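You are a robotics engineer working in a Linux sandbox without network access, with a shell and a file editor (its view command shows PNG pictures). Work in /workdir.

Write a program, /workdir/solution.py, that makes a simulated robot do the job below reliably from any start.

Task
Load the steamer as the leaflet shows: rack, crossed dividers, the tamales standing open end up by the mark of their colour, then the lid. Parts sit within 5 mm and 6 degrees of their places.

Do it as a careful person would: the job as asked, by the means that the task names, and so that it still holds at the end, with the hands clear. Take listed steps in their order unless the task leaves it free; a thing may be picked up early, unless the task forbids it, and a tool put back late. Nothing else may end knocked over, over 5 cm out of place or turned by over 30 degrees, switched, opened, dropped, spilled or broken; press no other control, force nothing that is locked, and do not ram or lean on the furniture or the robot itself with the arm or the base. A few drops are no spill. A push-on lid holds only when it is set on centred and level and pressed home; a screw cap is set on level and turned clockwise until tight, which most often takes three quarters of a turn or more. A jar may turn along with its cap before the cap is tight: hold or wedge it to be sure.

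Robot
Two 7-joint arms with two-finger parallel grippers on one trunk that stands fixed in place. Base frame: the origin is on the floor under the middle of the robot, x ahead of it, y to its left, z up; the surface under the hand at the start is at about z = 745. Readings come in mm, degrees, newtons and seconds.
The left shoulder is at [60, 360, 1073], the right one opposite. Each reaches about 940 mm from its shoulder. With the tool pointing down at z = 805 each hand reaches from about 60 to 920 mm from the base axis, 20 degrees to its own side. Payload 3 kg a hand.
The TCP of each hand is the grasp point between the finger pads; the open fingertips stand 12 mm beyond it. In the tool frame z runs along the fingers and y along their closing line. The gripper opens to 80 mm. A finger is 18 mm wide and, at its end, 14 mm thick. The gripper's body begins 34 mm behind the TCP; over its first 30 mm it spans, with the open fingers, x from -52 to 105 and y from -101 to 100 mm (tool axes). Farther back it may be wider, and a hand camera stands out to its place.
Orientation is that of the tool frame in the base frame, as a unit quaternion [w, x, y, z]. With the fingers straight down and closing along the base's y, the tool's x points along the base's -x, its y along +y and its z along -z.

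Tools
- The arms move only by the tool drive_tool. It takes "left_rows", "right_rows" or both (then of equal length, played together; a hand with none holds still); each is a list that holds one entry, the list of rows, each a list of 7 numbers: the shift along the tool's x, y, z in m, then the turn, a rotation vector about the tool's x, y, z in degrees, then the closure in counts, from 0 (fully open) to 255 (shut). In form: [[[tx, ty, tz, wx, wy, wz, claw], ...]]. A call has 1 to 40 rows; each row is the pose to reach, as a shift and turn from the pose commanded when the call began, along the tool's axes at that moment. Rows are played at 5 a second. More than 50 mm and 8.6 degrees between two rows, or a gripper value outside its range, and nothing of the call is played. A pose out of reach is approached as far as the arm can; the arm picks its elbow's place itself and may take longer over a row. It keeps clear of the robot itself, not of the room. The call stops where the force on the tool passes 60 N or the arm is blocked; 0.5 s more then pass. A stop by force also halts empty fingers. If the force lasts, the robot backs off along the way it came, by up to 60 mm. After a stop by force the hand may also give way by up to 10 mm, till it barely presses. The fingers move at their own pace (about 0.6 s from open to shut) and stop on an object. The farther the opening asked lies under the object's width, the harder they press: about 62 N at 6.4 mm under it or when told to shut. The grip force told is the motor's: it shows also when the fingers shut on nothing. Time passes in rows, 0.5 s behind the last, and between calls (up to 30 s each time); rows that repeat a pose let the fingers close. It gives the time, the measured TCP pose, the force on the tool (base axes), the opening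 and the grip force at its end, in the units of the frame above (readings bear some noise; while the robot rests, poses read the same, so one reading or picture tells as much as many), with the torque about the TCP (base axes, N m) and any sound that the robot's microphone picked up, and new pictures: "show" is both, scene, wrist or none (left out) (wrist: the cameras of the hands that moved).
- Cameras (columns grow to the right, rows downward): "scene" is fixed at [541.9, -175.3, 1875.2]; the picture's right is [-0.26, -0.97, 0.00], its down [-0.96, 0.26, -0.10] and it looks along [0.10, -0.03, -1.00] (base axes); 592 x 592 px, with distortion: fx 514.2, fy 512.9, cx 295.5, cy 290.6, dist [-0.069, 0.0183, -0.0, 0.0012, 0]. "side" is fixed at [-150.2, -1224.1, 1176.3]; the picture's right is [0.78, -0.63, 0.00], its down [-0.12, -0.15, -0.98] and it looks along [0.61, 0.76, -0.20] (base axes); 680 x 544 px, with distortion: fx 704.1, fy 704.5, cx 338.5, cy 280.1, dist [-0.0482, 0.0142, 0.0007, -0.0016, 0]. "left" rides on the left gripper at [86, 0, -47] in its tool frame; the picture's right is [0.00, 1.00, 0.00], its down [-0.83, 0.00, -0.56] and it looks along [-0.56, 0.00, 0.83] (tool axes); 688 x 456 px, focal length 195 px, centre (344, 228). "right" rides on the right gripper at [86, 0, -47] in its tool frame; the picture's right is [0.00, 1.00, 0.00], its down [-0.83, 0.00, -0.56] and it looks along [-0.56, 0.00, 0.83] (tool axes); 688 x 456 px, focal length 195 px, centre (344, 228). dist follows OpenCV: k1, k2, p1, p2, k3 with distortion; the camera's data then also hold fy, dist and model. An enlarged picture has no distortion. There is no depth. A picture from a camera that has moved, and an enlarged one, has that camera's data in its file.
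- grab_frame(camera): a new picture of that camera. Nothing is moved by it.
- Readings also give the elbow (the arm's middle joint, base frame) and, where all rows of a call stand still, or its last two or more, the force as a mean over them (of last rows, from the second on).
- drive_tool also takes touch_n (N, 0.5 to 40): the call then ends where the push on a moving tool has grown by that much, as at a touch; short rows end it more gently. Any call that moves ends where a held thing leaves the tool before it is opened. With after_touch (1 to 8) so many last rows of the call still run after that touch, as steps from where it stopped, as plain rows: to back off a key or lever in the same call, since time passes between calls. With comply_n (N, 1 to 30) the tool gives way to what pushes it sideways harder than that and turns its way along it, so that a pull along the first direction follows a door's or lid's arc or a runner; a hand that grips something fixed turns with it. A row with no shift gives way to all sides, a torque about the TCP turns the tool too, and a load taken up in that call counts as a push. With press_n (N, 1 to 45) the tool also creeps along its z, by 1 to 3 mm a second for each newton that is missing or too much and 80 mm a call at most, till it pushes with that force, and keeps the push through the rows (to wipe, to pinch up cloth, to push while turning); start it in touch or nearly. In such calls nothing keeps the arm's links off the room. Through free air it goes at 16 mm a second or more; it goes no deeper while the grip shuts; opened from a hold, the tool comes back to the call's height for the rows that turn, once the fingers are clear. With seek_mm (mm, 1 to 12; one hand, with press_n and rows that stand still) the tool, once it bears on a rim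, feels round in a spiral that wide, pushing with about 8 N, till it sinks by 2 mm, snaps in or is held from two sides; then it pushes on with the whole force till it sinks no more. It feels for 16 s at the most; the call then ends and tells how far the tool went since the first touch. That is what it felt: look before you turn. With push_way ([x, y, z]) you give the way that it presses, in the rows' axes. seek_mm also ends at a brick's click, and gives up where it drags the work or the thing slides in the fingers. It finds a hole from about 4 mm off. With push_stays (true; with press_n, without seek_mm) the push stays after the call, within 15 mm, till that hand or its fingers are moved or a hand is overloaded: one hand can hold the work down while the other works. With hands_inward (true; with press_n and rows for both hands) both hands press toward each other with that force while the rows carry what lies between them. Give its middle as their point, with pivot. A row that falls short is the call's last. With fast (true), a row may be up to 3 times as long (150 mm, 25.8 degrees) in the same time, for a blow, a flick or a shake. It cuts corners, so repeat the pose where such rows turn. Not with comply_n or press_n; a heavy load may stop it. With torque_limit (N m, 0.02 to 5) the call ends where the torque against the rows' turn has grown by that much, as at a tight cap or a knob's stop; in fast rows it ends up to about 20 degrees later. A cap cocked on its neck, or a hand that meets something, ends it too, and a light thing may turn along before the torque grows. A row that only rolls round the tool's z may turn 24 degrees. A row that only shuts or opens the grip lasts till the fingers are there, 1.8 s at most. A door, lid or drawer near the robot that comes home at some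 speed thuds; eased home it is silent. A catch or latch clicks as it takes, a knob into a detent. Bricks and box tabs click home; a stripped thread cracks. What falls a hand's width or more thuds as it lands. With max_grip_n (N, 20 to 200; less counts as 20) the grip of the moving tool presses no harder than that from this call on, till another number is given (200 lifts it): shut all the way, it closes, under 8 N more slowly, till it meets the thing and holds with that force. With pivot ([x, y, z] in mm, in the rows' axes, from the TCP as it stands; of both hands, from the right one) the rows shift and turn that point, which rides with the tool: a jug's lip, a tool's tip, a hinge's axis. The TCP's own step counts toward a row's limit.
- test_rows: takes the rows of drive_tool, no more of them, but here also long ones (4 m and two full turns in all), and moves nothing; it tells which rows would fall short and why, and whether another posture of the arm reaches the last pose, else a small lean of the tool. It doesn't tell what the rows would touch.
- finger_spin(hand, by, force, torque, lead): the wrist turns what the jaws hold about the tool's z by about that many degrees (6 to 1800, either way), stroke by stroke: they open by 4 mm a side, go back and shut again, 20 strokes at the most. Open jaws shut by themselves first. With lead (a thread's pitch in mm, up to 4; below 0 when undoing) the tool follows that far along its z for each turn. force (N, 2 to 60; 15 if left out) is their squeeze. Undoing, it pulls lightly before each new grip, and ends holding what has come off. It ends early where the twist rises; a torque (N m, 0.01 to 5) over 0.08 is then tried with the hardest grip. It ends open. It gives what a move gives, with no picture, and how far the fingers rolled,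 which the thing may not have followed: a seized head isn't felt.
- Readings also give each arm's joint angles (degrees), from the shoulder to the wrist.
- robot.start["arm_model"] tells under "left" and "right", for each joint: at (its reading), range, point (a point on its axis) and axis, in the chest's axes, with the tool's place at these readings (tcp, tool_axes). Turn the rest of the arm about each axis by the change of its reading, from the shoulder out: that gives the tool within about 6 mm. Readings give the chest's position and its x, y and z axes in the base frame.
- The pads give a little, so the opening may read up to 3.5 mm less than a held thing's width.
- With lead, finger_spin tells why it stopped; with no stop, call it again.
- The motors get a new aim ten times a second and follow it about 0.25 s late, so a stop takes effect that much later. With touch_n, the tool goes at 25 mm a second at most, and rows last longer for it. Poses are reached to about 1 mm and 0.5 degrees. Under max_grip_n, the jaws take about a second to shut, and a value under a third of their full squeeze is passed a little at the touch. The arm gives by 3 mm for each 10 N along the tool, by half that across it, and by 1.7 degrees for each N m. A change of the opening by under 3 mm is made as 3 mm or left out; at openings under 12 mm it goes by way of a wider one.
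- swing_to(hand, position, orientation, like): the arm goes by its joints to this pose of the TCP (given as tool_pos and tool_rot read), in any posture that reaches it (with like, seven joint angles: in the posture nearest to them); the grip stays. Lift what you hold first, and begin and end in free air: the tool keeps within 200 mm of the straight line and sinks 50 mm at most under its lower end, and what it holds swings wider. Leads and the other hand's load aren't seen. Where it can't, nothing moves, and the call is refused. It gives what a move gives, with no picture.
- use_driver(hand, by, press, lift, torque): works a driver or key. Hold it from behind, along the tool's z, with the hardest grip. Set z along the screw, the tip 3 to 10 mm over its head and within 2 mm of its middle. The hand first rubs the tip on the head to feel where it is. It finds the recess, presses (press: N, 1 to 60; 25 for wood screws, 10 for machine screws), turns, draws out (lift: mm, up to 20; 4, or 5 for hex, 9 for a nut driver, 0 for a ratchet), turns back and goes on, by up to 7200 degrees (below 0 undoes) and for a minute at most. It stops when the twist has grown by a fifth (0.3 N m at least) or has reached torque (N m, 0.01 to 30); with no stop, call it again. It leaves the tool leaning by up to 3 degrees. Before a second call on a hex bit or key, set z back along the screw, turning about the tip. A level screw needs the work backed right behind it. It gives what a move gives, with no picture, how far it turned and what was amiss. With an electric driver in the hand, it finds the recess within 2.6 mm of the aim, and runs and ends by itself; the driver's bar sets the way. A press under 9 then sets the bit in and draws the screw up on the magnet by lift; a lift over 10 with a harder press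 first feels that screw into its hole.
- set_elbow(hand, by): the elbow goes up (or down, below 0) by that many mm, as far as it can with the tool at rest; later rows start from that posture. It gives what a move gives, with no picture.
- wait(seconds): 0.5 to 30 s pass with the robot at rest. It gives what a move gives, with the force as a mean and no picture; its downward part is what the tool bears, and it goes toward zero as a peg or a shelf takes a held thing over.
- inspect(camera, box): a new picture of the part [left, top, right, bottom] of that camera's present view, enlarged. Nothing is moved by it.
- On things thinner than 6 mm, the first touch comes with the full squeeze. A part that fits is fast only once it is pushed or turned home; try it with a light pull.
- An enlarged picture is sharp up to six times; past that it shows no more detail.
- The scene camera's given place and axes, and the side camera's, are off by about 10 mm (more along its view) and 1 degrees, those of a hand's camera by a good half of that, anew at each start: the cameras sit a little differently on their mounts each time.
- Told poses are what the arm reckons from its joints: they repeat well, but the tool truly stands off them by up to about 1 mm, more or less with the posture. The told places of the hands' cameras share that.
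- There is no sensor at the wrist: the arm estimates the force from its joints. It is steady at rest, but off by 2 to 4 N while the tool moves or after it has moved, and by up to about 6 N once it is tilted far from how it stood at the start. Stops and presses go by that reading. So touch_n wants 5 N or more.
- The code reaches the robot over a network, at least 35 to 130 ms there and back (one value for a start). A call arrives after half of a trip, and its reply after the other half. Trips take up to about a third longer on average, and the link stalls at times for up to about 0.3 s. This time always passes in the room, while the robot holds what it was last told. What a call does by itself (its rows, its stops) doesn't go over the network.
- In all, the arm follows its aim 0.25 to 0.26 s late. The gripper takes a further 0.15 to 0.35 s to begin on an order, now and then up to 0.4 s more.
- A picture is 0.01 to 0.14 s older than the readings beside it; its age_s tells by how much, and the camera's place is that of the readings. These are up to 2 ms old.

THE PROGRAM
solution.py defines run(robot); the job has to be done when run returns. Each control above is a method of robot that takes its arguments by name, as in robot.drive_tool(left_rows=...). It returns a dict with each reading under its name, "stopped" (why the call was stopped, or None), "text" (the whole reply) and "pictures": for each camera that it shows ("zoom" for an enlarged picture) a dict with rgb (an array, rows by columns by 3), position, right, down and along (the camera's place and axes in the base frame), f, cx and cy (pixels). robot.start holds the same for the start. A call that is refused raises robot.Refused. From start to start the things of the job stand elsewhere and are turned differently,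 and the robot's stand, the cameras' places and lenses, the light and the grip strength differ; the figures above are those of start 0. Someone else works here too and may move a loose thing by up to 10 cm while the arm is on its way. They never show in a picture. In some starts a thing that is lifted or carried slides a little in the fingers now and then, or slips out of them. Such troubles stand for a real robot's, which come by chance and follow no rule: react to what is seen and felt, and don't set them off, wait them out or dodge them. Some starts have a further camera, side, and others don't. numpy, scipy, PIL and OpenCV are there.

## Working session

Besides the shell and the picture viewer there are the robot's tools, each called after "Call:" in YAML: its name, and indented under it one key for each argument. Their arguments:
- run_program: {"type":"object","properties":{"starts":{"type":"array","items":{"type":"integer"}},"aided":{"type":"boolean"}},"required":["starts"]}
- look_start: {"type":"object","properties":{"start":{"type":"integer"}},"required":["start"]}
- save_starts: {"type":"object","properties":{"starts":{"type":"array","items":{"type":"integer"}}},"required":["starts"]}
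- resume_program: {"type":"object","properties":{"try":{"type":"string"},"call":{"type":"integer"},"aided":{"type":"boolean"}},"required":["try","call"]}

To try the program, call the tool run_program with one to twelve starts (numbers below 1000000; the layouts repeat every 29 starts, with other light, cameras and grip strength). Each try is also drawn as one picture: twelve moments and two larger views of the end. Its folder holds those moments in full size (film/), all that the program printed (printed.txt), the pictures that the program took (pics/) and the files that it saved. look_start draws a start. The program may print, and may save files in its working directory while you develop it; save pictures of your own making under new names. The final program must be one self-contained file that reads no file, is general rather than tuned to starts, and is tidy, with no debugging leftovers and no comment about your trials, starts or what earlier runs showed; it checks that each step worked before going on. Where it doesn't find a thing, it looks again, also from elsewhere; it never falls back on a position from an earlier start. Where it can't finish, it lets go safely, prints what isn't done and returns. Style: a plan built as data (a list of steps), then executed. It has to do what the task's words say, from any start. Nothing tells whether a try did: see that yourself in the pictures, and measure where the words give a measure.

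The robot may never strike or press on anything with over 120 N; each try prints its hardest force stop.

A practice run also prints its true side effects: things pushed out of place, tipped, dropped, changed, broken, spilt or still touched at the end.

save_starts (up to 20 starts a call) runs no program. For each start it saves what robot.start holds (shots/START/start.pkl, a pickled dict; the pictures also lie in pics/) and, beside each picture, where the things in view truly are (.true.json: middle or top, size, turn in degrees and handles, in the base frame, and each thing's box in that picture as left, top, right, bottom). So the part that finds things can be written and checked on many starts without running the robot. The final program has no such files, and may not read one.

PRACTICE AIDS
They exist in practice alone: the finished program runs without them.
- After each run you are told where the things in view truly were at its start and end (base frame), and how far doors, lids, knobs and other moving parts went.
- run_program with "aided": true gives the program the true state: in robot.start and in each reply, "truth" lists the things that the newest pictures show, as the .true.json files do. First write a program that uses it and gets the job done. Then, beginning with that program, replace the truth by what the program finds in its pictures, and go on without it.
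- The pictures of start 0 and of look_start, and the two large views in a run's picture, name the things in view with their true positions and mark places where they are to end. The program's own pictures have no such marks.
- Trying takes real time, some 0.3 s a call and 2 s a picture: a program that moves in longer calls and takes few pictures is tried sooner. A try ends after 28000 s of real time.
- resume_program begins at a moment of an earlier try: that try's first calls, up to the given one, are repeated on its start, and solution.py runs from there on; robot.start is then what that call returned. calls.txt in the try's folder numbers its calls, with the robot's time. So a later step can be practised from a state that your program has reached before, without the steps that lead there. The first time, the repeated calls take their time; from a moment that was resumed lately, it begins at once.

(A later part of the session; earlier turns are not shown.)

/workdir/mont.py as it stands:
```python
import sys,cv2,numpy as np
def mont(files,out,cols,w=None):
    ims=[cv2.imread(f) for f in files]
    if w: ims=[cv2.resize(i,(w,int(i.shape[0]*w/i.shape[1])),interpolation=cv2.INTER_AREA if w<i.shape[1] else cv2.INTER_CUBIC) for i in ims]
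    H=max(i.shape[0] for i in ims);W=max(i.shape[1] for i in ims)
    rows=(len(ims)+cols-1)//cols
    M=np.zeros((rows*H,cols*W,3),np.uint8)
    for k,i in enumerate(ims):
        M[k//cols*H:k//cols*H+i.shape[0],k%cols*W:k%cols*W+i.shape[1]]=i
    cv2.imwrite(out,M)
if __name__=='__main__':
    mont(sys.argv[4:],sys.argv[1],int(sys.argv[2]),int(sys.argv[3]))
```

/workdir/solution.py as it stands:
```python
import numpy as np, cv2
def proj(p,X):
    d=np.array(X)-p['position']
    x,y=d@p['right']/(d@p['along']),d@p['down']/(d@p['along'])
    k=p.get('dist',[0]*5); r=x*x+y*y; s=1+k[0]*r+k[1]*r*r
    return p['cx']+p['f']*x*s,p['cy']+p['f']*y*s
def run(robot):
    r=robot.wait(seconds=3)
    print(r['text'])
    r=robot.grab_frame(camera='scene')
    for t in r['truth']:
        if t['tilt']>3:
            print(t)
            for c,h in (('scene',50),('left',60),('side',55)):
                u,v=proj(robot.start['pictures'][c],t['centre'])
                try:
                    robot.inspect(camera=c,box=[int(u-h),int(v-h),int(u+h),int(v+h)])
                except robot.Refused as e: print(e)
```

Call:
run_program:
  starts: [1,18,24]
  aided: true

```text
start 1: the program ran to its end; ended at 4 s after 5 calls; force stops 0; side effects: none; picture: runs/005_start1/film.png
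truly, at the start (base frame, mm): steamer pot middle [741.0, -203.0, 832.0], turned 88.0 degrees; steamer rack middle [887.0, 56.0, 783.0], turned -95.0 degrees; lower divider middle [871.0, -67.0, 803.0], turned -5.0 degrees; upper divider middle [848.0, -333.0, 803.0], turned -5.0 degrees; green tamal middle [664.0, -525.0, 808.0], turned 92.0 degrees; green tamal middle [649.0, -362.0, 808.0], turned -95.0 degrees; green tamal middle [752.0, 55.0, 808.0], turned -95.0 degrees; red tamal middle [709.0, -435.0, 808.0], turned -95.0 degrees; red tamal middle [746.0, -12.0, 808.0], turned -95.0 degrees; red tamal middle [692.0, 129.0, 808.0], turned -95.0 degrees; pink tamal middle [715.0, -368.0, 808.0], turned -95.0 degrees; pink tamal middle [764.0, 221.0, 789.0], turned -71.0 degrees; pink tamal middle [686.0, 61.0, 808.0], turned -95.0 degrees; yellow tamal middle [715.0, -586.0, 799.0], turned -64.0 degrees; yellow tamal middle [643.0, -430.0, 808.0], turned -95.0 degrees; yellow tamal middle [680.0, -6.0, 808.0], turned -95.0 degrees
truly, at the end (base frame, mm): steamer pot middle [741.0, -203.0, 832.0], turned 88.0 degrees; steamer rack middle [887.0, 56.0, 783.0], turned -95.0 degrees; lower divider middle [871.0, -67.0, 803.0], turned -5.0 degrees; upper divider middle [848.0, -333.0, 803.0], turned -5.0 degrees; green tamal middle [664.0, -525.0, 808.0], turned 92.0 degrees; green tamal middle [649.0, -362.0, 808.0], turned -95.0 degrees; green tamal middle [752.0, 55.0, 808.0], turned -95.0 degrees; red tamal middle [709.0, -435.0, 808.0], turned -95.0 degrees; red tamal middle [746.0, -12.0, 808.0], turned -95.0 degrees; red tamal middle [692.0, 129.0, 808.0], turned -95.0 degrees; pink tamal middle [715.0, -368.0, 808.0], turned -95.0 degrees; pink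 tamal middle [764.0, 221.0, 789.0], turned -71.0 degrees; pink tamal middle [686.0, 61.0, 808.0], turned -95.0 degrees; yellow tamal middle [715.0, -586.0, 799.0], turned -64.0 degrees; yellow tamal middle [643.0, -430.0, 808.0], turned -95.0 degrees; yellow tamal middle [680.0, -6.0, 808.0], turned -95.0 degrees
time_s: 3.6
left_tool_pos: [573.5, 209.8, 1060.9]
left_tool_rot: [0.0, 0.001, 1.0, 0.0]
left_wrist_force: [0.1, -0.1, 0.0]
left_mean force: [0.07, -0.02, 0.01]
left_moment: [0.02, 0.03, 0.0]
left_gripper_width: 79.9
left_finger_force: 0.2
left_joint angles: [10.7, -1.5, 5.6, 121.9, 0.2, 59.6, 16.1]
left_elbow: [130.9, 338.0, 1391.0]
right_tool_pos: [570.6, -267.9, 1079.7]
right_tool_rot: [0.0, 0.0, 1.0, 0.0]
right_wrist_force: [0.1, 0.5, -0.3]
right_mean force: [0.04, 0.46, -0.18]
right_moment: [-0.05, 0.01, 0.0]
right_gripper_width: 79.9
right_finger_force: 0.1
right_joint angles: [5.3, -5.3, 4.8, 123.4, 0.5, 61.8, 9.9]
right_elbow: [111.8, -347.9, 1394.9]
chest position: [0.0, -0.1, 1072.9]
chest axes: [[1.0, 0.0, 0.0], [0.0, 1.0, 0.0], [0.0, 0.0, 1.0]]
{'name': 'pink tamal', 'centre': [764.0, 221.0, 789.0], 'size': [33.0, 33.0, 103.0], 'yaw': -71.0, 'tilt': 53, 'foot_top_z': [741.0, 836.0]}

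start 18: the program ran to its end; ended at 4 s after 5 calls; force stops 0; side effects: none; picture: runs/005_start18/film.png
truly, at the start (base frame, mm): steamer pot middle [742.0, -76.0, 844.0], turned -87.0 degrees; steamer rack middle [836.0, 207.0, 792.0], turned -85.0 degrees; lower divider middle [842.0, 76.0, 814.0], turned 5.0 degrees; upper divider middle [865.0, -206.0, 814.0], turned 5.0 degrees; green tamal middle [726.0, -488.0, 809.0], turned 84.0 degrees; green tamal middle [662.0, -272.0, 819.0], turned -85.0 degrees; green tamal middle [695.0, 182.0, 819.0], turned -85.0 degrees; red tamal middle [738.0, -338.0, 819.0], turned -85.0 degrees; red tamal middle [701.0, 111.0, 819.0], turned -85.0 degrees; red tamal middle [620.0, 248.0, 819.0], turned -85.0 degrees; pink tamal middle [732.0, -267.0, 819.0], turned -85.0 degrees; pink tamal middle [713.0, 345.0, 809.0], turned -129.0 degrees; pink tamal middle [626.0, 177.0, 819.0], turned -85.0 degrees; yellow tamal middle [840.0, -449.0, 819.0], turned 0.0 degrees; yellow tamal middle [668.0, -344.0, 819.0], turned -85.0 degrees; yellow tamal middle [632.0, 105.0, 819.0], turned -85.0 degrees
truly, at the end (base frame, mm): steamer pot middle [742.0, -76.0, 844.0], turned -87.0 degrees; steamer rack middle [836.0, 207.0, 792.0], turned -85.0 degrees; lower divider middle [842.0, 76.0, 814.0], turned 5.0 degrees; upper divider middle [865.0, -206.0, 814.0], turned 5.0 degrees; green tamal middle [726.0, -488.0, 809.0], turned 84.0 degrees; green tamal middle [662.0, -272.0, 819.0], turned -85.0 degrees; green tamal middle [695.0, 182.0, 819.0], turned -85.0 degrees; red tamal middle [738.0, -338.0, 819.0], turned -85.0 degrees; red tamal middle [701.0, 111.0, 819.0], turned -85.0 degrees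; red tamal middle [620.0, 248.0, 819.0], turned -85.0 degrees; pink tamal middle [732.0, -267.0, 819.0], turned -85.0 degrees; pink tamal middle [713.0, 345.0, 809.0], turned -129.0 degrees; pink tamal middle [626.0, 177.0, 819.0], turned -85.0 degrees; yellow tamal middle [840.0, -449.0, 819.0], turned 0.0 degrees; yellow tamal middle [668.0, -344.0, 819.0], turned -85.0 degrees; yellow tamal middle [632.0, 105.0, 819.0], turned -85.0 degrees
time_s: 3.6
left_tool_pos: [432.5, 219.8, 1104.7]
left_tool_rot: [0.0, 0.0, 1.0, 0.0]
left_wrist_force: [0.0, 0.0, 0.0]
left_mean force: [-0.02, 0.0, -0.02]
left_moment: [0.0, 0.0, 0.0]
left_gripper_width: 80.1
left_finger_force: 0.0
left_joint angles: [11.7, -28.1, 8.0, 141.6, 4.1, 66.4, 17.1]
left_elbow: [-18.0, 363.9, 1389.9]
right_tool_pos: [646.3, -183.9, 1147.8]
right_tool_rot: [0.0, 0.0, 1.0, -0.001]
right_wrist_force: [-0.1, 0.0, 0.0]
right_mean force: [-0.1, -0.01, -0.02]
right_moment: [0.01, -0.01, 0.01]
right_gripper_width: 80.1
right_finger_force: 0.1
right_joint angles: [11.7, 9.3, 5.5, 95.3, -1.0, 75.5, 17.3]
right_elbow: [188.1, -325.9, 1372.0]
chest position: [-0.1, -0.0, 1073.1]
chest axes: [[1.0, 0.0, 0.0], [0.0, 1.0, 0.0], [0.0, 0.0, 1.0]]
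{'name': 'pink tamal', 'centre': [713.0, 345.0, 809.0], 'size': [35.0, 35.0, 110.0], 'yaw': -129.0, 'tilt': 31, 'foot_top_z': [749.0, 868.0]}

start 24: the program ran to its end; ended at 4 s after 5 calls; force stops 0; side effects: none; picture: runs/005_start24/film.png
truly, at the start (base frame, mm): steamer pot middle [765.0, -111.0, 836.0], turned -89.0 degrees; steamer rack middle [836.0, 147.0, 787.0], turned -89.0 degrees; lower divider middle [833.0, 24.0, 808.0], turned 1.0 degrees; upper divider middle [837.0, -241.0, 808.0], turned 1.0 degrees; green tamal middle [726.0, -509.0, 803.0], turned -112.0 degrees; green tamal middle [643.0, -290.0, 812.0], turned -89.0 degrees; green tamal middle [702.0, 133.0, 812.0], turned -89.0 degrees; red tamal middle [710.0, -356.0, 812.0], turned -89.0 degrees; red tamal middle [703.0, 66.0, 812.0], turned -89.0 degrees; red tamal middle [636.0, 199.0, 812.0], turned -89.0 degrees; pink tamal middle [709.0, -289.0, 812.0], turned -89.0 degrees; pink tamal middle [770.0, 299.0, 785.0], turned -163.0 degrees; pink tamal middle [637.0, 132.0, 812.0], turned -89.0 degrees; yellow tamal middle [711.0, -423.0, 812.0], turned -89.0 degrees; yellow tamal middle [644.0, -357.0, 812.0], turned -89.0 degrees; yellow tamal middle [638.0, 65.0, 812.0], turned -89.0 degrees
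truly, at the end (base frame, mm): steamer pot middle [765.0, -111.0, 836.0], turned -89.0 degrees; steamer rack middle [836.0, 147.0, 787.0], turned -89.0 degrees; lower divider middle [833.0, 24.0, 808.0], turned 1.0 degrees; upper divider middle [837.0, -241.0, 808.0], turned 1.0 degrees; green tamal middle [726.0, -509.0, 803.0], turned -112.0 degrees; green tamal middle [643.0, -290.0, 812.0], turned -89.0 degrees; green tamal middle [702.0, 133.0, 812.0], turned -89.0 degrees; red tamal middle [710.0, -356.0, 812.0], turned -89.0 degrees; red tamal middle [703.0, 66.0, 812.0], turned -89.0 degrees; red tamal middle [636.0, 199.0, 812.0], turned -89.0 degrees; pink tamal middle [709.0, -289.0, 812.0], turned -89.0 degrees; pink tamal middle [770.0, 299.0, 785.0], turned -163.0 degrees; pink tamal middle [637.0, 132.0, 812.0], turned -89.0 degrees; yellow tamal middle [711.0, -423.0, 812.0], turned -89.0 degrees; yellow tamal middle [644.0, -357.0, 812.0], turned -89.0 degrees; yellow tamal middle [638.0, 65.0, 812.0], turned -89.0 degrees
time_s: 3.6
left_tool_pos: [544.8, 235.1, 1096.8]
left_tool_rot: [0.0, 0.0, 1.0, 0.0]
left_wrist_force: [-0.1, 0.1, 0.0]
left_mean force: [-0.02, 0.02, -0.01]
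left_moment: [0.0, 0.0, 0.0]
left_gripper_width: 80.0
left_finger_force: 0.1
left_joint angles: [8.0, -9.2, 6.1, 125.2, 1.1, 64.0, 13.6]
left_elbow: [88.9, 347.0, 1397.8]
right_tool_pos: [590.4, -225.5, 1149.5]
right_tool_rot: [0.0, 0.0, 1.0, 0.0]
right_wrist_force: [0.1, 0.0, 0.0]
right_mean force: [0.07, -0.05, -0.04]
right_moment: [0.01, 0.01, 0.0]
right_gripper_width: 80.0
right_finger_force: 0.0
right_joint angles: [9.2, -2.6, 4.9, 110.0, 0.2, 72.6, 14.0]
right_elbow: [126.0, -341.9, 1392.2]
chest position: [0.0, 0.1, 1073.1]
chest axes: [[1.0, 0.0, 0.0], [0.0, 1.0, 0.0], [0.0, 0.0, 1.0]]
{'name': 'pink tamal', 'centre': [770.0, 299.0, 785.0], 'size': [33.0, 33.0, 103.0], 'yaw': -163.0, 'tilt': 66, 'foot_top_z': [744.0, 827.0]}
```

```bash
cd /workdir; python3 mont.py v/a.png 3 480 runs/005_start{1,18,24}/pics/00[123]_zoom.png
```

```text
(no output)
```

View /workdir/v/a.png

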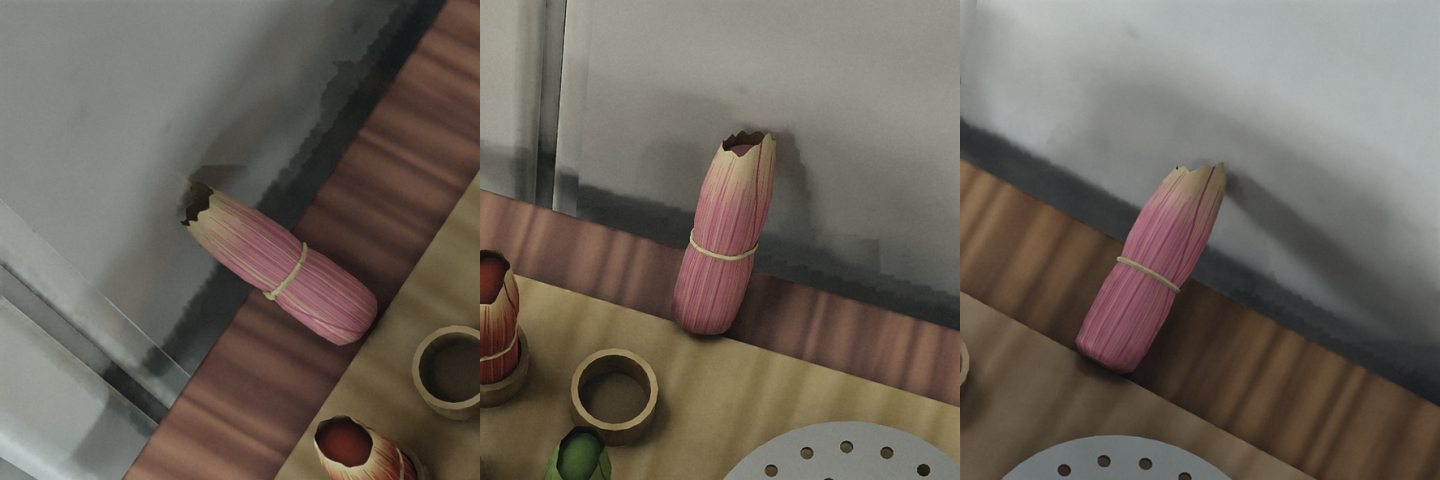

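View /workdir/runs/005_start24/film.png

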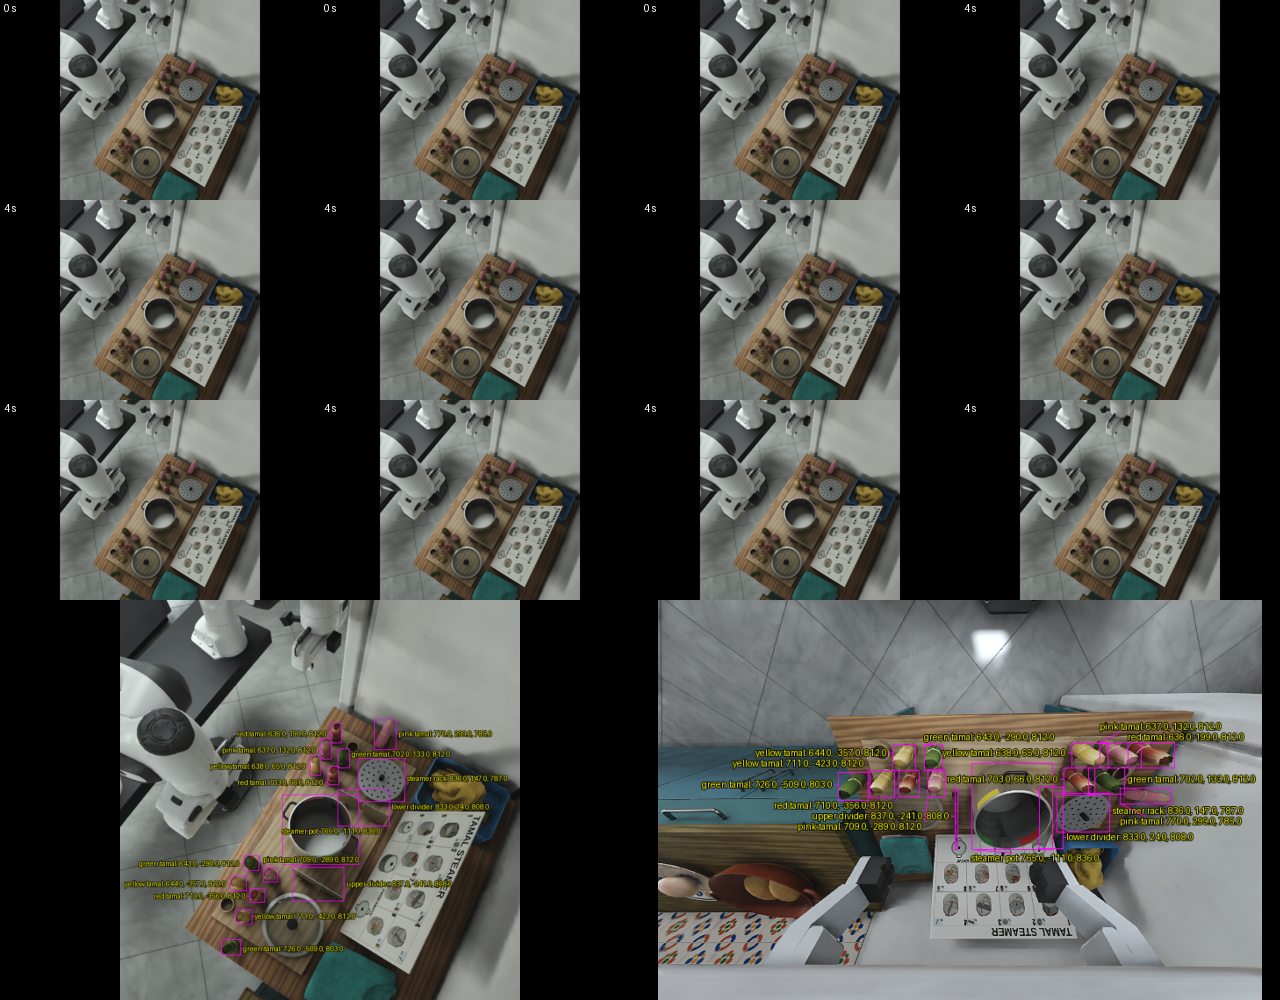

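```bash
mkdir -p /workdir/dev; cd /workdir; cat > dev/base0.py <<'E'
import numpy as np, cv2, pickle, time
from scipy.spatial.transform import Rotation as Rot
def quat(q): return Rot.from_quat([q[1],q[2],q[3],q[0]]).as_matrix()
def Rz(a): return Rot.from_euler('z',a,degrees=True).as_matrix()
def Ry(a): return Rot.from_euler('y',a,degrees=True).as_matrix()
def Rx(a): return Rot.from_euler('x',a,degrees=True).as_matrix()
DOWN=np.diag([-1.,1,-1])
def att(yaw,tilt=0): return Rz(yaw)@DOWN@Ry(tilt)   # tilt>0: fingers swing toward camera side
def proj(p,X):
    d=np.array(X,float)-p['position']
    x,y=d@p['right']/(d@p['along']),d@p['down']/(d@p['along'])
    k=p.get('dist',[0]*5); r=x*x+y*y; s=1+k[0]*r+k[1]*r*r
    return p['cx']+p['f']*x*s,p['cy']+p['f']*y*s
class Arm:
    def __init__(s,robot,side):
        s.robot=robot;s.side=side;s.claw=(80-robot.start[side+'_gripper_width'])/80*255 if robot.start[side+'_finger_force']<5 else 255
        s.claw=float(np.clip(s.claw,0,255));s.read(robot.start);s.sync()
    def read(s,r):
        s.r=r;s.mp=np.array(r[s.side+'_tool_pos']);s.mR=quat(r[s.side+'_tool_rot']);s.F=np.array(r[s.side+'_wrist_force']);s.w=r[s.side+'_gripper_width'];s.q=r[s.side+'_joint angles'];s.gf=r[s.side+'_finger_force']
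    def sync(s): s.p=s.mp.copy();s.R=s.mR.copy()
    def show(s,tag=''):
        print(tag,s.side,'t',s.r['time_s'],'p',s.mp,'err',np.round(s.mp-s.p,1),np.round(Rot.from_matrix(s.mR@s.R.T).as_rotvec(degrees=True),2),'F',s.F,'w',s.w,s.gf,'q',s.q,s.r['stopped'] or '',[l for l in s.r['text'].split('\n') if not l.startswith(('left_','right_','chest','time_s','truth'))])
    def move(s,p=None,R=None,width=None,step=45,hold=0,tag='',**kw):
        p=s.p if p is None else np.array(p,float);R=s.R if R is None else R
        if width is not None: s.claw=(80-width)/80*255
        w=Rot.from_matrix(s.R.T@R).as_rotvec(degrees=True)
        n=int(max(1,np.ceil(1.5*np.linalg.norm(p-s.p)/step),np.ceil(1.5*np.linalg.norm(w)/8.3)))
        u=np.arange(1,n+1)/n;u=list(u*u*(3-2*u))+[1]*hold
        P=[(s.p+(p-s.p)*a,s.R@Rot.from_rotvec(w*a,degrees=True).as_matrix()) for a in u]
        for i in range(0,len(P),40):
            rows=[[*(s.R.T@(a-s.p)/1000),*Rot.from_matrix(s.R.T@b).as_rotvec(degrees=True),s.claw] for a,b in P[i:i+40]]
            r=s.robot.drive_tool(**{s.side+'_rows':[[[float(x) for x in row] for row in rows]]},**kw)
            s.read(r);s.p,s.R=P[i:i+40][-1]
            if r['stopped']: s.show(tag);s.sync();return r
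        s.show(tag)
        return r
    def up(s,dz,**kw): return s.move(s.p+[0,0,dz],**kw)
LOG=[]
def snap(robot,cam,name,box=None,arm=None):
    r=robot.inspect(camera=cam,box=[int(b) for b in box]) if box is not None else robot.grab_frame(camera=cam)
    p=dict(r['pictures']['zoom' if box is not None else cam]);p['truth']=r.get('truth');p['cam']=cam
    if arm: p['tool']=(arm.mp,arm.mR,arm.w)
    pickle.dump(p,open(name+'.pkl','wb'));cv2.imwrite(name+'.png',p['rgb'][...,::-1]);return p
def zoom_at(robot,cam,X,h,name):
    u,v=proj(robot.grab_frame(camera=cam)['pictures'][cam] if cam not in robot.start.get('pictures',{}) or cam in('left','right') else robot.start['pictures'][cam],X)
    return snap(robot,cam,name,[u-h,v-h,u+h,v+h])
def truth(robot,name,cam='scene'):
    return [t for t in robot.grab_frame(camera=cam)['truth'] if name in t['name']]
E
cat > dev/e1.py <<'E'
def run(robot):
    R=Arm(robot,'right');L=Arm(robot,'left')
    t=time.time()
    zoom_at(robot,'side',R.p+[0,0,70],90,'hand_a')
    R.move([560,-390,1110],att(-39))
    zoom_at(robot,'side',R.p+[0,0,70],90,'hand_b')
    zoom_at(robot,'side',R.p+[0,0,20],40,'hand_b2')
    R.move([560,-390,1110],att(51),width=30)
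    zoom_at(robot,'side',R.p+[0,0,70],90,'hand_c')
    zoom_at(robot,'side',R.p+[0,0,20],40,'hand_c2')
    R.move([795,-249,1000],att(0),width=80)
    snap(robot,'right','w1',arm=R)
    R.move([795,-249,930],att(0))
    snap(robot,'right','w2',arm=R)
    snap(robot,'right','w2z',[244,150,444,300],arm=R)
    R.move([795,-249,1040],att(0))
    R.move([860,-280,1040],att(0,-20))
    snap(robot,'right','w3',arm=R)
    print(time.time()-t)
    print(robot.test_rows(right_rows=[[[-0.04,0,0,0,0,0,0],[-0.08,0,0,0,0,0,0],[-0.12,0,0,0,0,0,0]]]))
    print(robot.test_rows(right_rows=[[[0.04,0,0,0,0,0,0],[0.08,0,0,0,0,0,0],[0.12,0,0,0,0,0,0]]]))
    R.move([600,-400,1100],att(0))
    for i,(u,v) in enumerate([(222,104),(270,95),(317,86),(366,77),(262,57),(314,47),(364,38),(212,67)]):
        snap(robot,'scene',f'leaf{i}',[u-24,v-24,u+24,v+24])
E
cat dev/base0.py dev/e1.py > solution.py
```

```text
(no output)
```

Call:
run_program:
  starts: [0]
  aided: true

```text
start 0: the program ran to its end; ended at 18 s after 26 calls; force stops 0; side effects: none; picture: runs/006_start0/film.png
truly, at the start (base frame, mm): steamer pot middle [795.0, -249.0, 829.0], turned -93.0 degrees; steamer rack middle [844.0, -35.0, 781.0], turned 1.0 degrees; lower divider middle [838.0, -134.0, 801.0], turned -3.0 degrees; upper divider middle [826.0, -399.0, 801.0], turned -3.0 degrees; green tamal middle [656.0, -655.0, 797.0], turned 2.0 degrees; green tamal middle [585.0, -436.0, 797.0], turned 61.0 degrees; green tamal middle [714.0, -18.0, 806.0], turned -93.0 degrees; red tamal middle [692.0, -507.0, 806.0], turned -93.0 degrees; red tamal middle [711.0, -85.0, 806.0], turned -93.0 degrees; red tamal middle [652.0, 52.0, 806.0], turned -93.0 degrees; pink tamal middle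 [695.0, -440.0, 806.0], turned -93.0 degrees; pink tamal middle [717.0, 49.0, 806.0], turned -93.0 degrees; pink tamal middle [649.0, -15.0, 806.0], turned -93.0 degrees; yellow tamal middle [689.0, -574.0, 806.0], turned -93.0 degrees; yellow tamal middle [626.0, -504.0, 806.0], turned -93.0 degrees; yellow tamal middle [645.0, -82.0, 806.0], turned -93.0 degrees
truly, at the end (base frame, mm): steamer pot middle [795.0, -249.0, 829.0], turned -93.0 degrees; steamer rack middle [844.0, -35.0, 781.0], turned 1.0 degrees; lower divider middle [838.0, -134.0, 801.0], turned -3.0 degrees; upper divider middle [826.0, -399.0, 801.0], turned -3.0 degrees; green tamal middle [656.0, -655.0, 797.0], turned 2.0 degrees; green tamal middle [585.0, -436.0, 797.0], turned 61.0 degrees; green tamal middle [714.0, -18.0, 806.0], turned -93.0 degrees; red tamal middle [692.0, -507.0, 806.0], turned -93.0 degrees; red tamal middle [711.0, -85.0, 806.0], turned -93.0 degrees; red tamal middle [652.0, 52.0, 806.0], turned -93.0 degrees; pink tamal middle [695.0, -440.0, 806.0], turned -93.0 degrees; pink tamal middle [717.0, 49.0, 806.0], turned -93.0 degrees; pink tamal middle [649.0, -15.0, 806.0], turned -93.0 degrees; yellow tamal middle [689.0, -574.0, 806.0], turned -93.0 degrees; yellow tamal middle [626.0, -504.0, 806.0], turned -93.0 degrees; yellow tamal middle [645.0, -82.0, 806.0], turned -93.0 degrees
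teamer pot', 'centre': [795.0, -249.0, 829.0], 'size': [171.0, 233.0, 150.0], 'yaw': -93.0, 'tilt': 0, 'foot_top_z': [755.0, 904.0]}, {'name': 'steamer rack', 'centre': [844.0, -35.0, 781.0], 'size': [150.0, 150.0, 52.0], 'yaw': 1.0, 'tilt': 0, 'foot_top_z': [755.0, 807.0]}, {'name': 'lower divider', 'centre': [838.0, -134.0, 801.0], 'size': [162.0, 2.0, 93.0], 'yaw': -3.0, 'tilt': 2, 'foot_top_z': [755.0, 848.0]}, {'name': 'upper divider', 'centre': [826.0, -399.0, 801.0], 'size': [162.0, 2.0, 93.0], 'yaw': -3.0, 'tilt': 2, 'foot_top_z': [755.0, 848.0]}, {'name': 'green tamal', 'centre': [656.0, -655.0, 797.0], 'size': [33.0, 33.0, 103.0], 'yaw': 2.0, 'tilt': 0, 'foot_top_z': [745.0, 848.0]}, {'name': 'green tamal', 'centre': [585.0, -436.0, 797.0], 'size': [33.0, 33.0, 103.0], 'yaw': 61.0, 'tilt': 0, 'foot_top_z': [745.0, 848.0]}, {'name': 'green tamal', 'centre': [714.0, -18.0, 806.0], 'size': [33.0, 33.0, 103.0], 'yaw': -93.0, 'tilt': 0, 'foot_top_z': [755.0, 858.0]}, {'name': 'red tamal', 'centre': [692.0, -507.0, 806.0], 'size': [33.0, 33.0, 103.0], 'yaw': -93.0, 'tilt': 0, 'foot_top_z': [755.0, 858.0]}, {'name': 'red tamal', 'centre': [711.0, -85.0, 806.0], 'size': [33.0, 33.0, 103.0], 'yaw': -93.0, 'tilt': 0, 'foot_top_z': [755.0, 858.0]}, {'name': 'red tamal', 'centre': [652.0, 52.0, 806.0], 'size': [33.0, 33.0, 103.0], 'yaw': -93.0, 'tilt': 0, 'foot_top_z': [755.0, 858.0]}, {'name': 'pink tamal', 'centre': [695.0, -440.0, 806.0], 'size': [33.0, 33.0, 103.0], 'yaw': -93.0, 'tilt': 0, 'foot_top_z': [755.0, 858.0]}, {'name': 'pink tamal', 'centre': [717.0, 49.0, 806.0], 'size': [33.0, 33.0, 103.0], 'yaw': -93.0, 'tilt': 0, 'foot_top_z': [755.0, 858.0]}, {'name': 'pink tamal', 'centre': [649.0, -15.0, 806.0], 'size': [33.0, 33.0, 103.0], 'yaw': -93.0, 'tilt': 0, 'foot_top_z':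 [755.0, 858.0]}, {'name': 'yellow tamal', 'centre': [689.0, -574.0, 806.0], 'size': [33.0, 33.0, 103.0], 'yaw': -93.0, 'tilt': 0, 'foot_top_z': [755.0, 858.0]}, {'name': 'yellow tamal', 'centre': [626.0, -504.0, 806.0], 'size': [33.0, 33.0, 103.0], 'yaw': -93.0, 'tilt': 0, 'foot_top_z': [755.0, 858.0]}, {'name': 'yellow tamal', 'centre': [645.0, -82.0, 806.0], 'size': [33.0, 33.0, 103.0], 'yaw': -93.0, 'tilt': 0, 'foot_top_z': [755.0, 858.0]}], 'pictures': {}}
 right t 17.1 p [ 599.5 -399.5 1099.9] err [-0.5  0.5 -0.1] [0.   0.   0.23] F [-1.5 -0.5  0.8] w 79.8 0.1 q [1.3, -2.4, -5.4, 117.0, -0.3, 65.3, -4.2]  ["right joints allow a turn about the tool's z of: [120.0, -200.0]"]
```

```bash
cd /workdir; cd runs/006_start0; cut -c1-420 printed.txt; python3 ../../mont.py ../../v/a.png 3 600 hand_{a,b,c,b2,c2}.png w1.png w2.png w2z.png w3.png;  python3 ../../mont.py ../../v/b.png 3 592 leaf{0,1,2,3,5,6}.png
```

```text
 right t 2.4 p [ 560.2 -390.2 1109.9] err [ 0.2 -0.2 -0.1] [ 0.04  0.11 -0.15] F [-3.6 -3.4  1. ] w 80.0 0.1 q [-6.2, -9.5, 2.6, 123.5, 0.4, 66.1, 35.3]  ["right joints allow a turn about the tool's z of: [80.0, -240.0]"]
 right t 6.6 p [ 560.3 -389.7 1109.9] err [ 0.3  0.3 -0.1] [-0.1   0.21 -0.07] F [-2.5 -0.9  1. ] w 29.9 0.0 q [0.1, -9.5, -3.3, 123.5, -0.7, 66.1, -53.7]  ["right joints allow a turn about the tool's z of: [170.0, -150.0]"]
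 right t 9.6 p [ 794.9 -248.5 1000.2] err [-0.1  0.5  0.2] [ 0.11 -0.    0.  ] F [-1.8 -0.8  1.2] w 79.8 0.0 q [9.6, 40.0, -1.4, 70.2, 1.1, 69.8, 8.1]  ["right joints allow a turn about the tool's z of: [120.0, -230.0]"]
 right t 10.9 p [ 794.5 -248.6  929.8] err [-0.5  0.4 -0.2] [ 0.11 -0.    0.11] F [-2.5 -1.6  0.3] w 79.8 0.1 q [9.5, 43.6, -1.3, 74.5, 1.1, 61.9, 8.0]  ["right joints allow a turn about the tool's z of: [120.0, -230.0]"]
 right t 12.6 p [ 794.8 -248.5 1039. ] err [-0.2  0.5 -1. ] [ 0.11 -0.    0.11] F [-1.6 -1.8 -1.4] w 79.8 0.1 q [9.5, 39.0, -1.3, 66.1, 0.9, 74.9, 8.1]  ["right joints allow a turn about the tool's z of: [120.0, -230.0]"]
 right t 14.1 p [ 860.  -279.6 1040.2] err [0.  0.4 0.2] [ 0.09 -0.04  0.13] F [-4.5  0.1  1.2] w 79.8 0.0 q [7.9, 39.0, -2.6, 72.1, -0.5, 49.0, 6.3]  ["right joints allow a turn about the tool's z of: [120.0, -230.0]"]
13.476158618927002
{'stopped': None, 'text': 'right hand would fall short: row 2, 3 (row 2: the arm is stretched; short by 24.0 mm and 0.0 degrees; no clear posture reaches the last pose from here)', 'right hand would fall short': 'row 2, 3 (row 2: the arm is stretched; short by 24.0 mm and 0.0 degrees; no clear posture reaches the last pose from here)', 'truth': [{'name': 'steamer pot', 'centre': [795.0, -249.0, 829.0], 'size': [171.0
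{'stopped': None, 'text': 'every row is in reach', 'every row is in reach': '', 'truth': [{'name': 'steamer pot', 'centre': [795.0, -249.0, 829.0], 'size': [171.0, 233.0, 150.0], 'yaw': -93.0, 'tilt': 0, 'foot_top_z': [755.0, 904.0]}, {'name': 'steamer rack', 'centre': [844.0, -35.0, 781.0], 'size': [150.0, 150.0, 52.0], 'yaw': 1.0, 'tilt': 0, 'foot_top_z': [755.0, 807.0]}, {'name': 'lower divider', 'centre': [838.0,
 right t 17.1 p [ 599.5 -399.5 1099.9] err [-0.5  0.5 -0.1] [0.   0.   0.23] F [-1.5 -0.5  0.8] w 79.8 0.1 q [1.3, -2.4, -5.4, 117.0, -0.3, 65.3, -4.2]  ["right joints allow a turn about the tool's z of: [120.0, -200.0]"]
```

View /workdir/v/a.png

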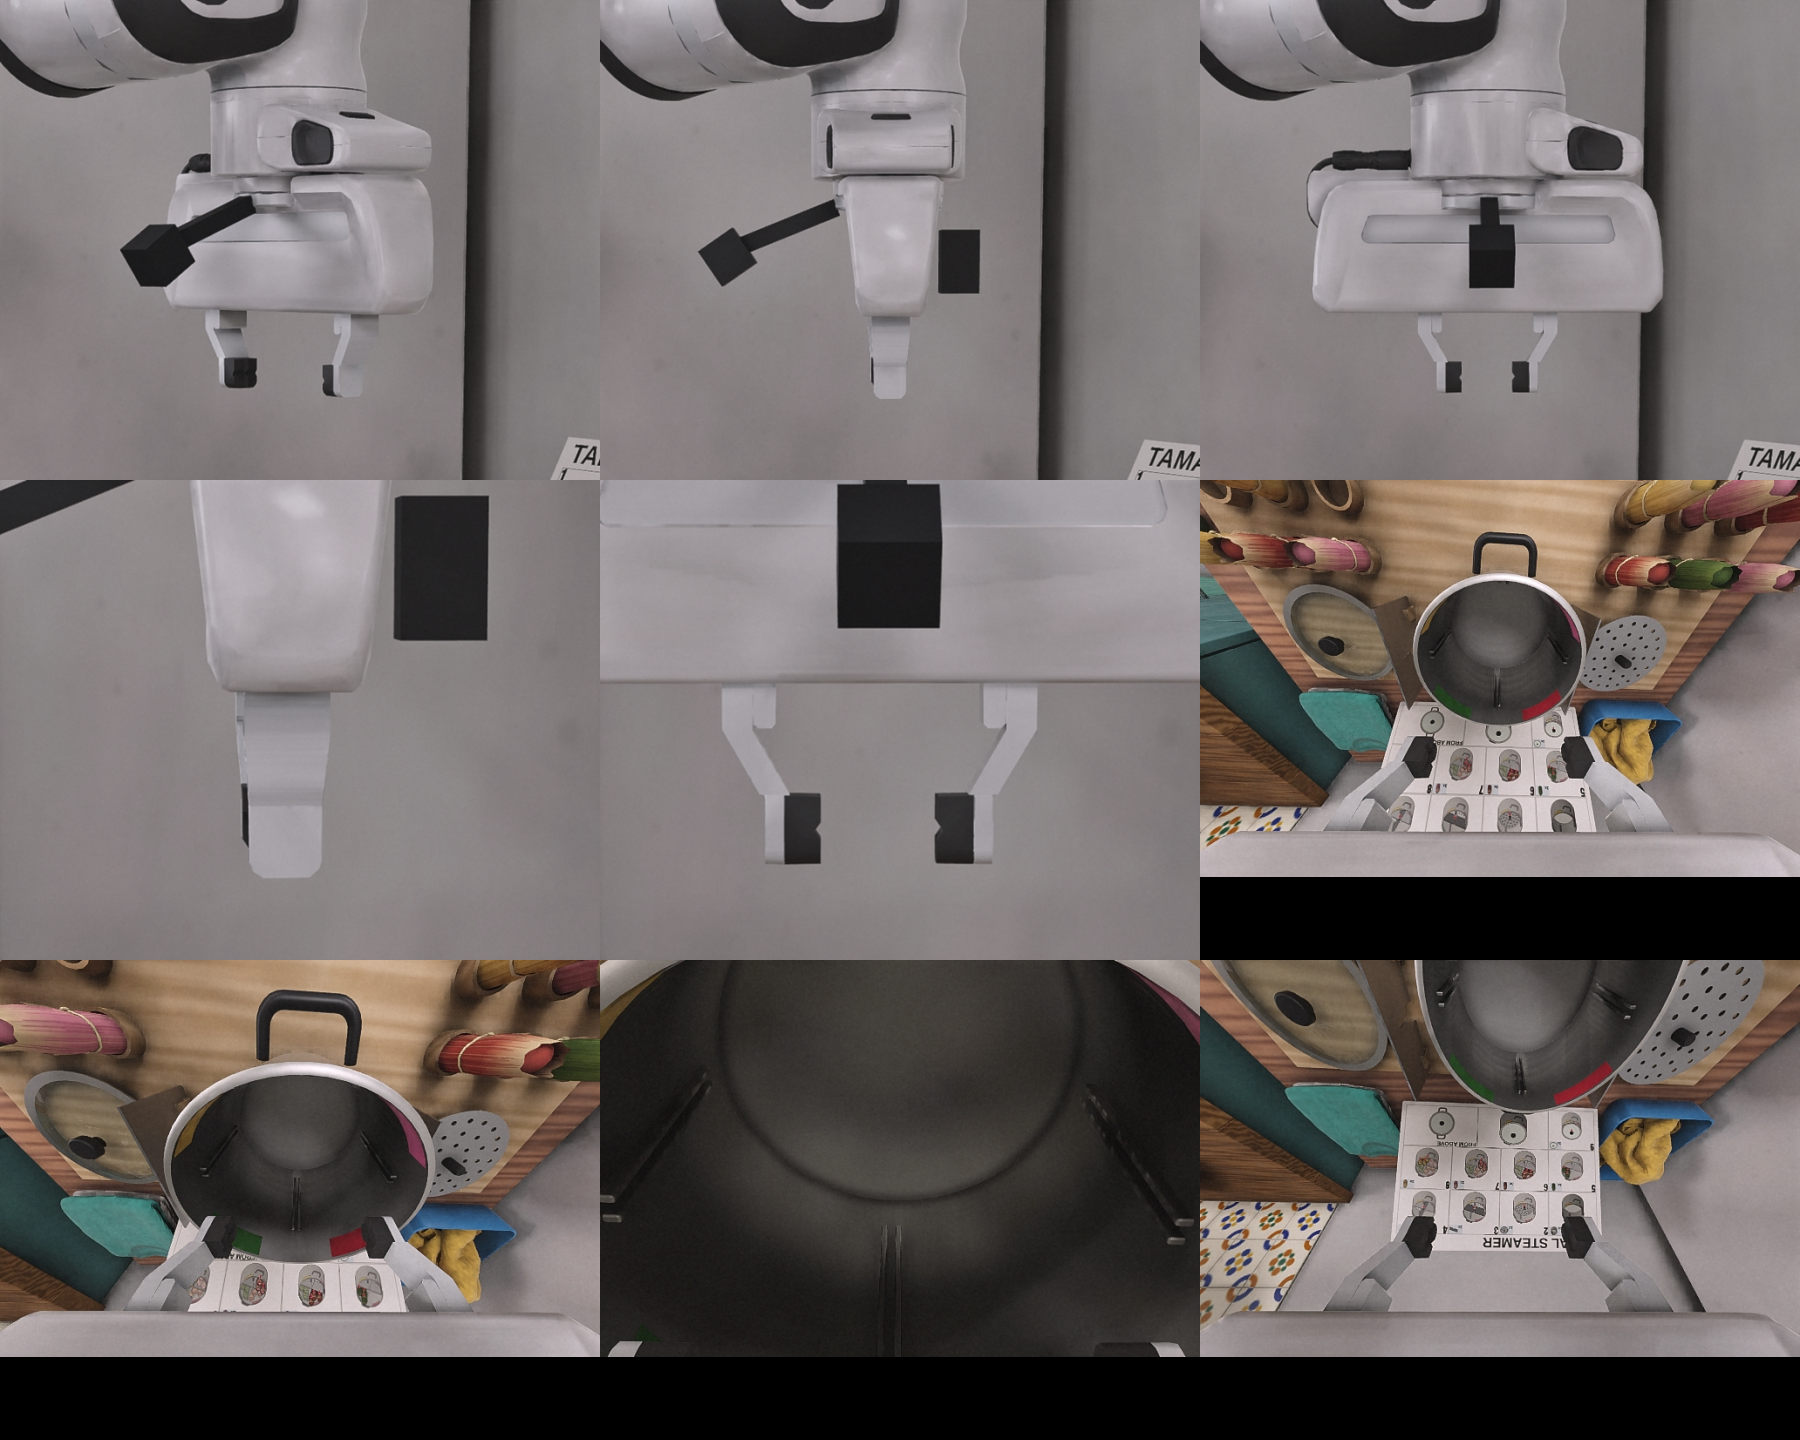

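View /workdir/v/b.png

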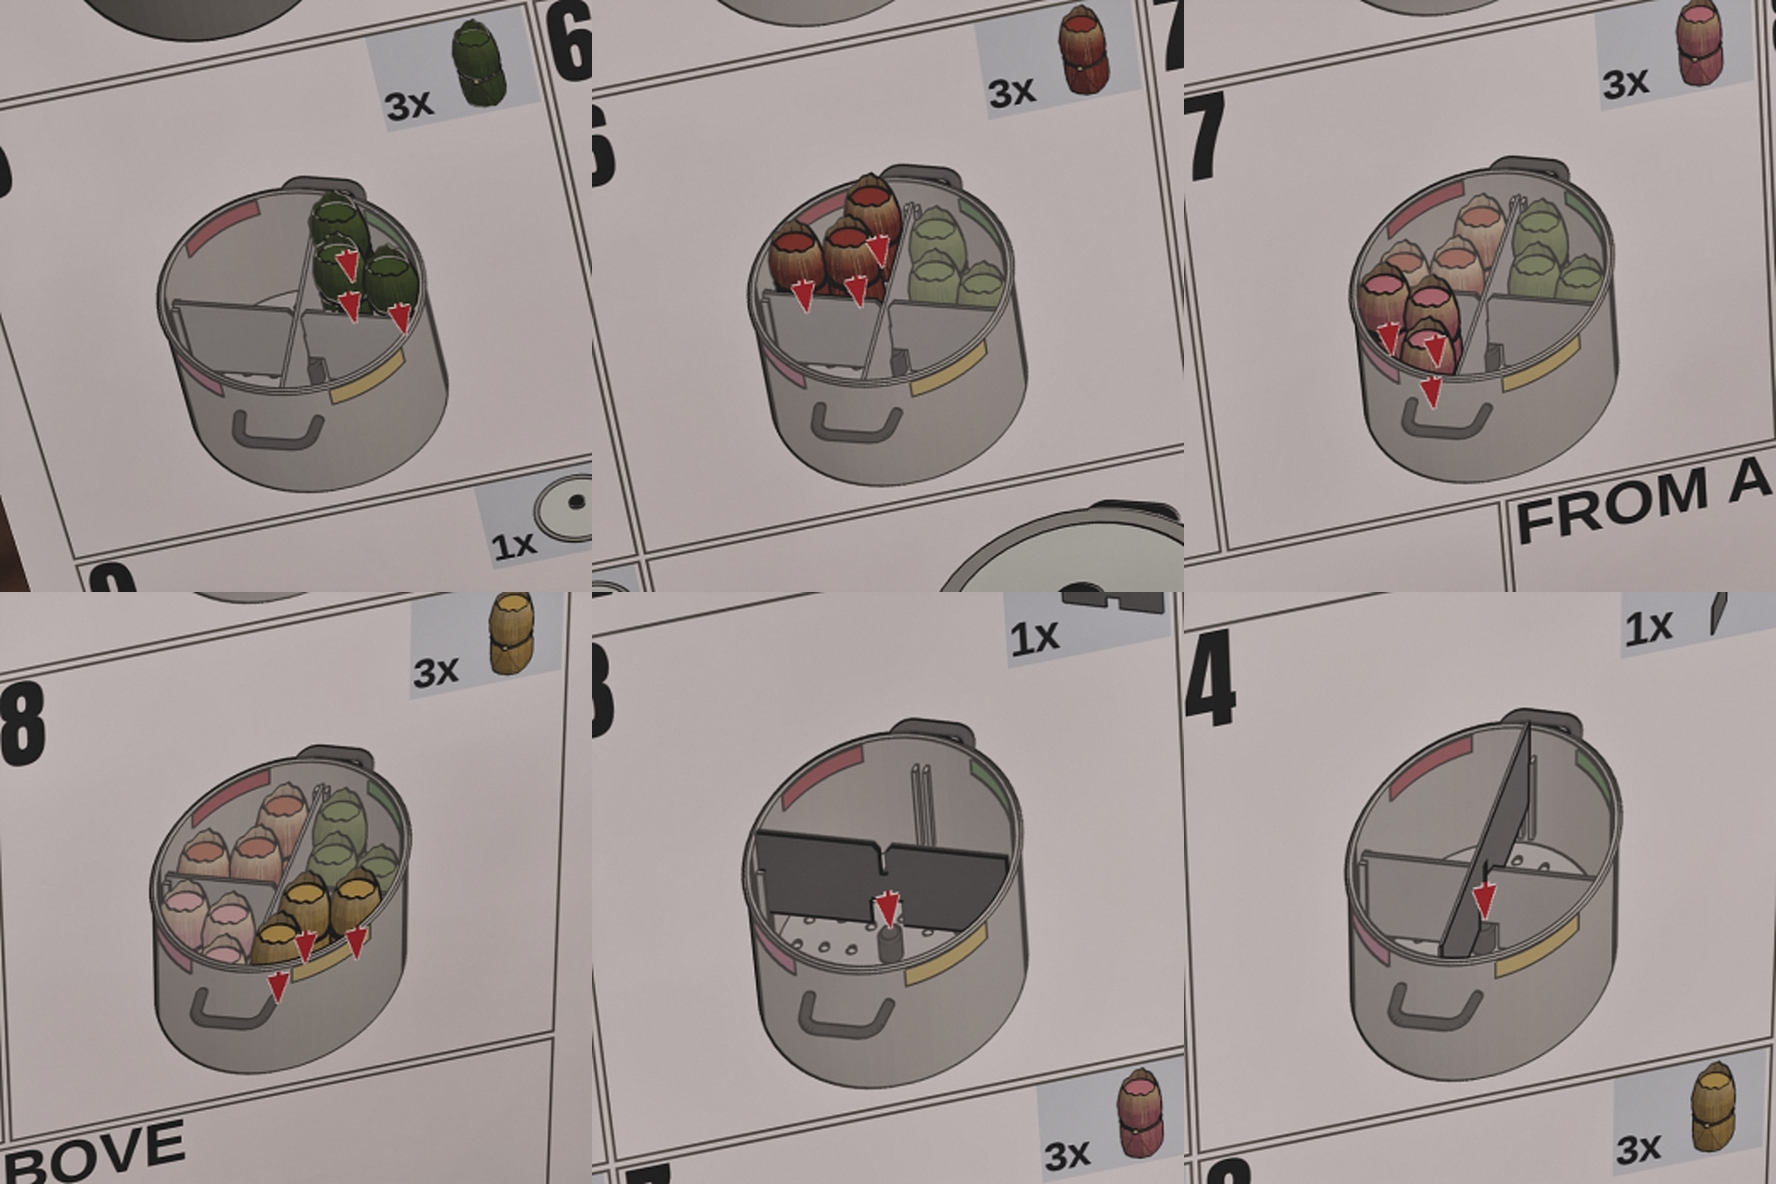

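```bash
cd /workdir; python3 - <<'E'
import cv2,numpy as np
def crop(f,x0,y0,w,h,k):
    im=cv2.imread(f)[y0:y0+h,x0:x0+w]
    im=cv2.resize(im,None,fx=k,fy=k,interpolation=cv2.INTER_CUBIC)
    return np.clip(im*1.3,0,255).astype(np.uint8)
a=crop('runs/006_start0/leaf3.png',135,140,290,360,4)
cv2.imwrite('v/a.png',a)
E
```

```text
(no output)
```

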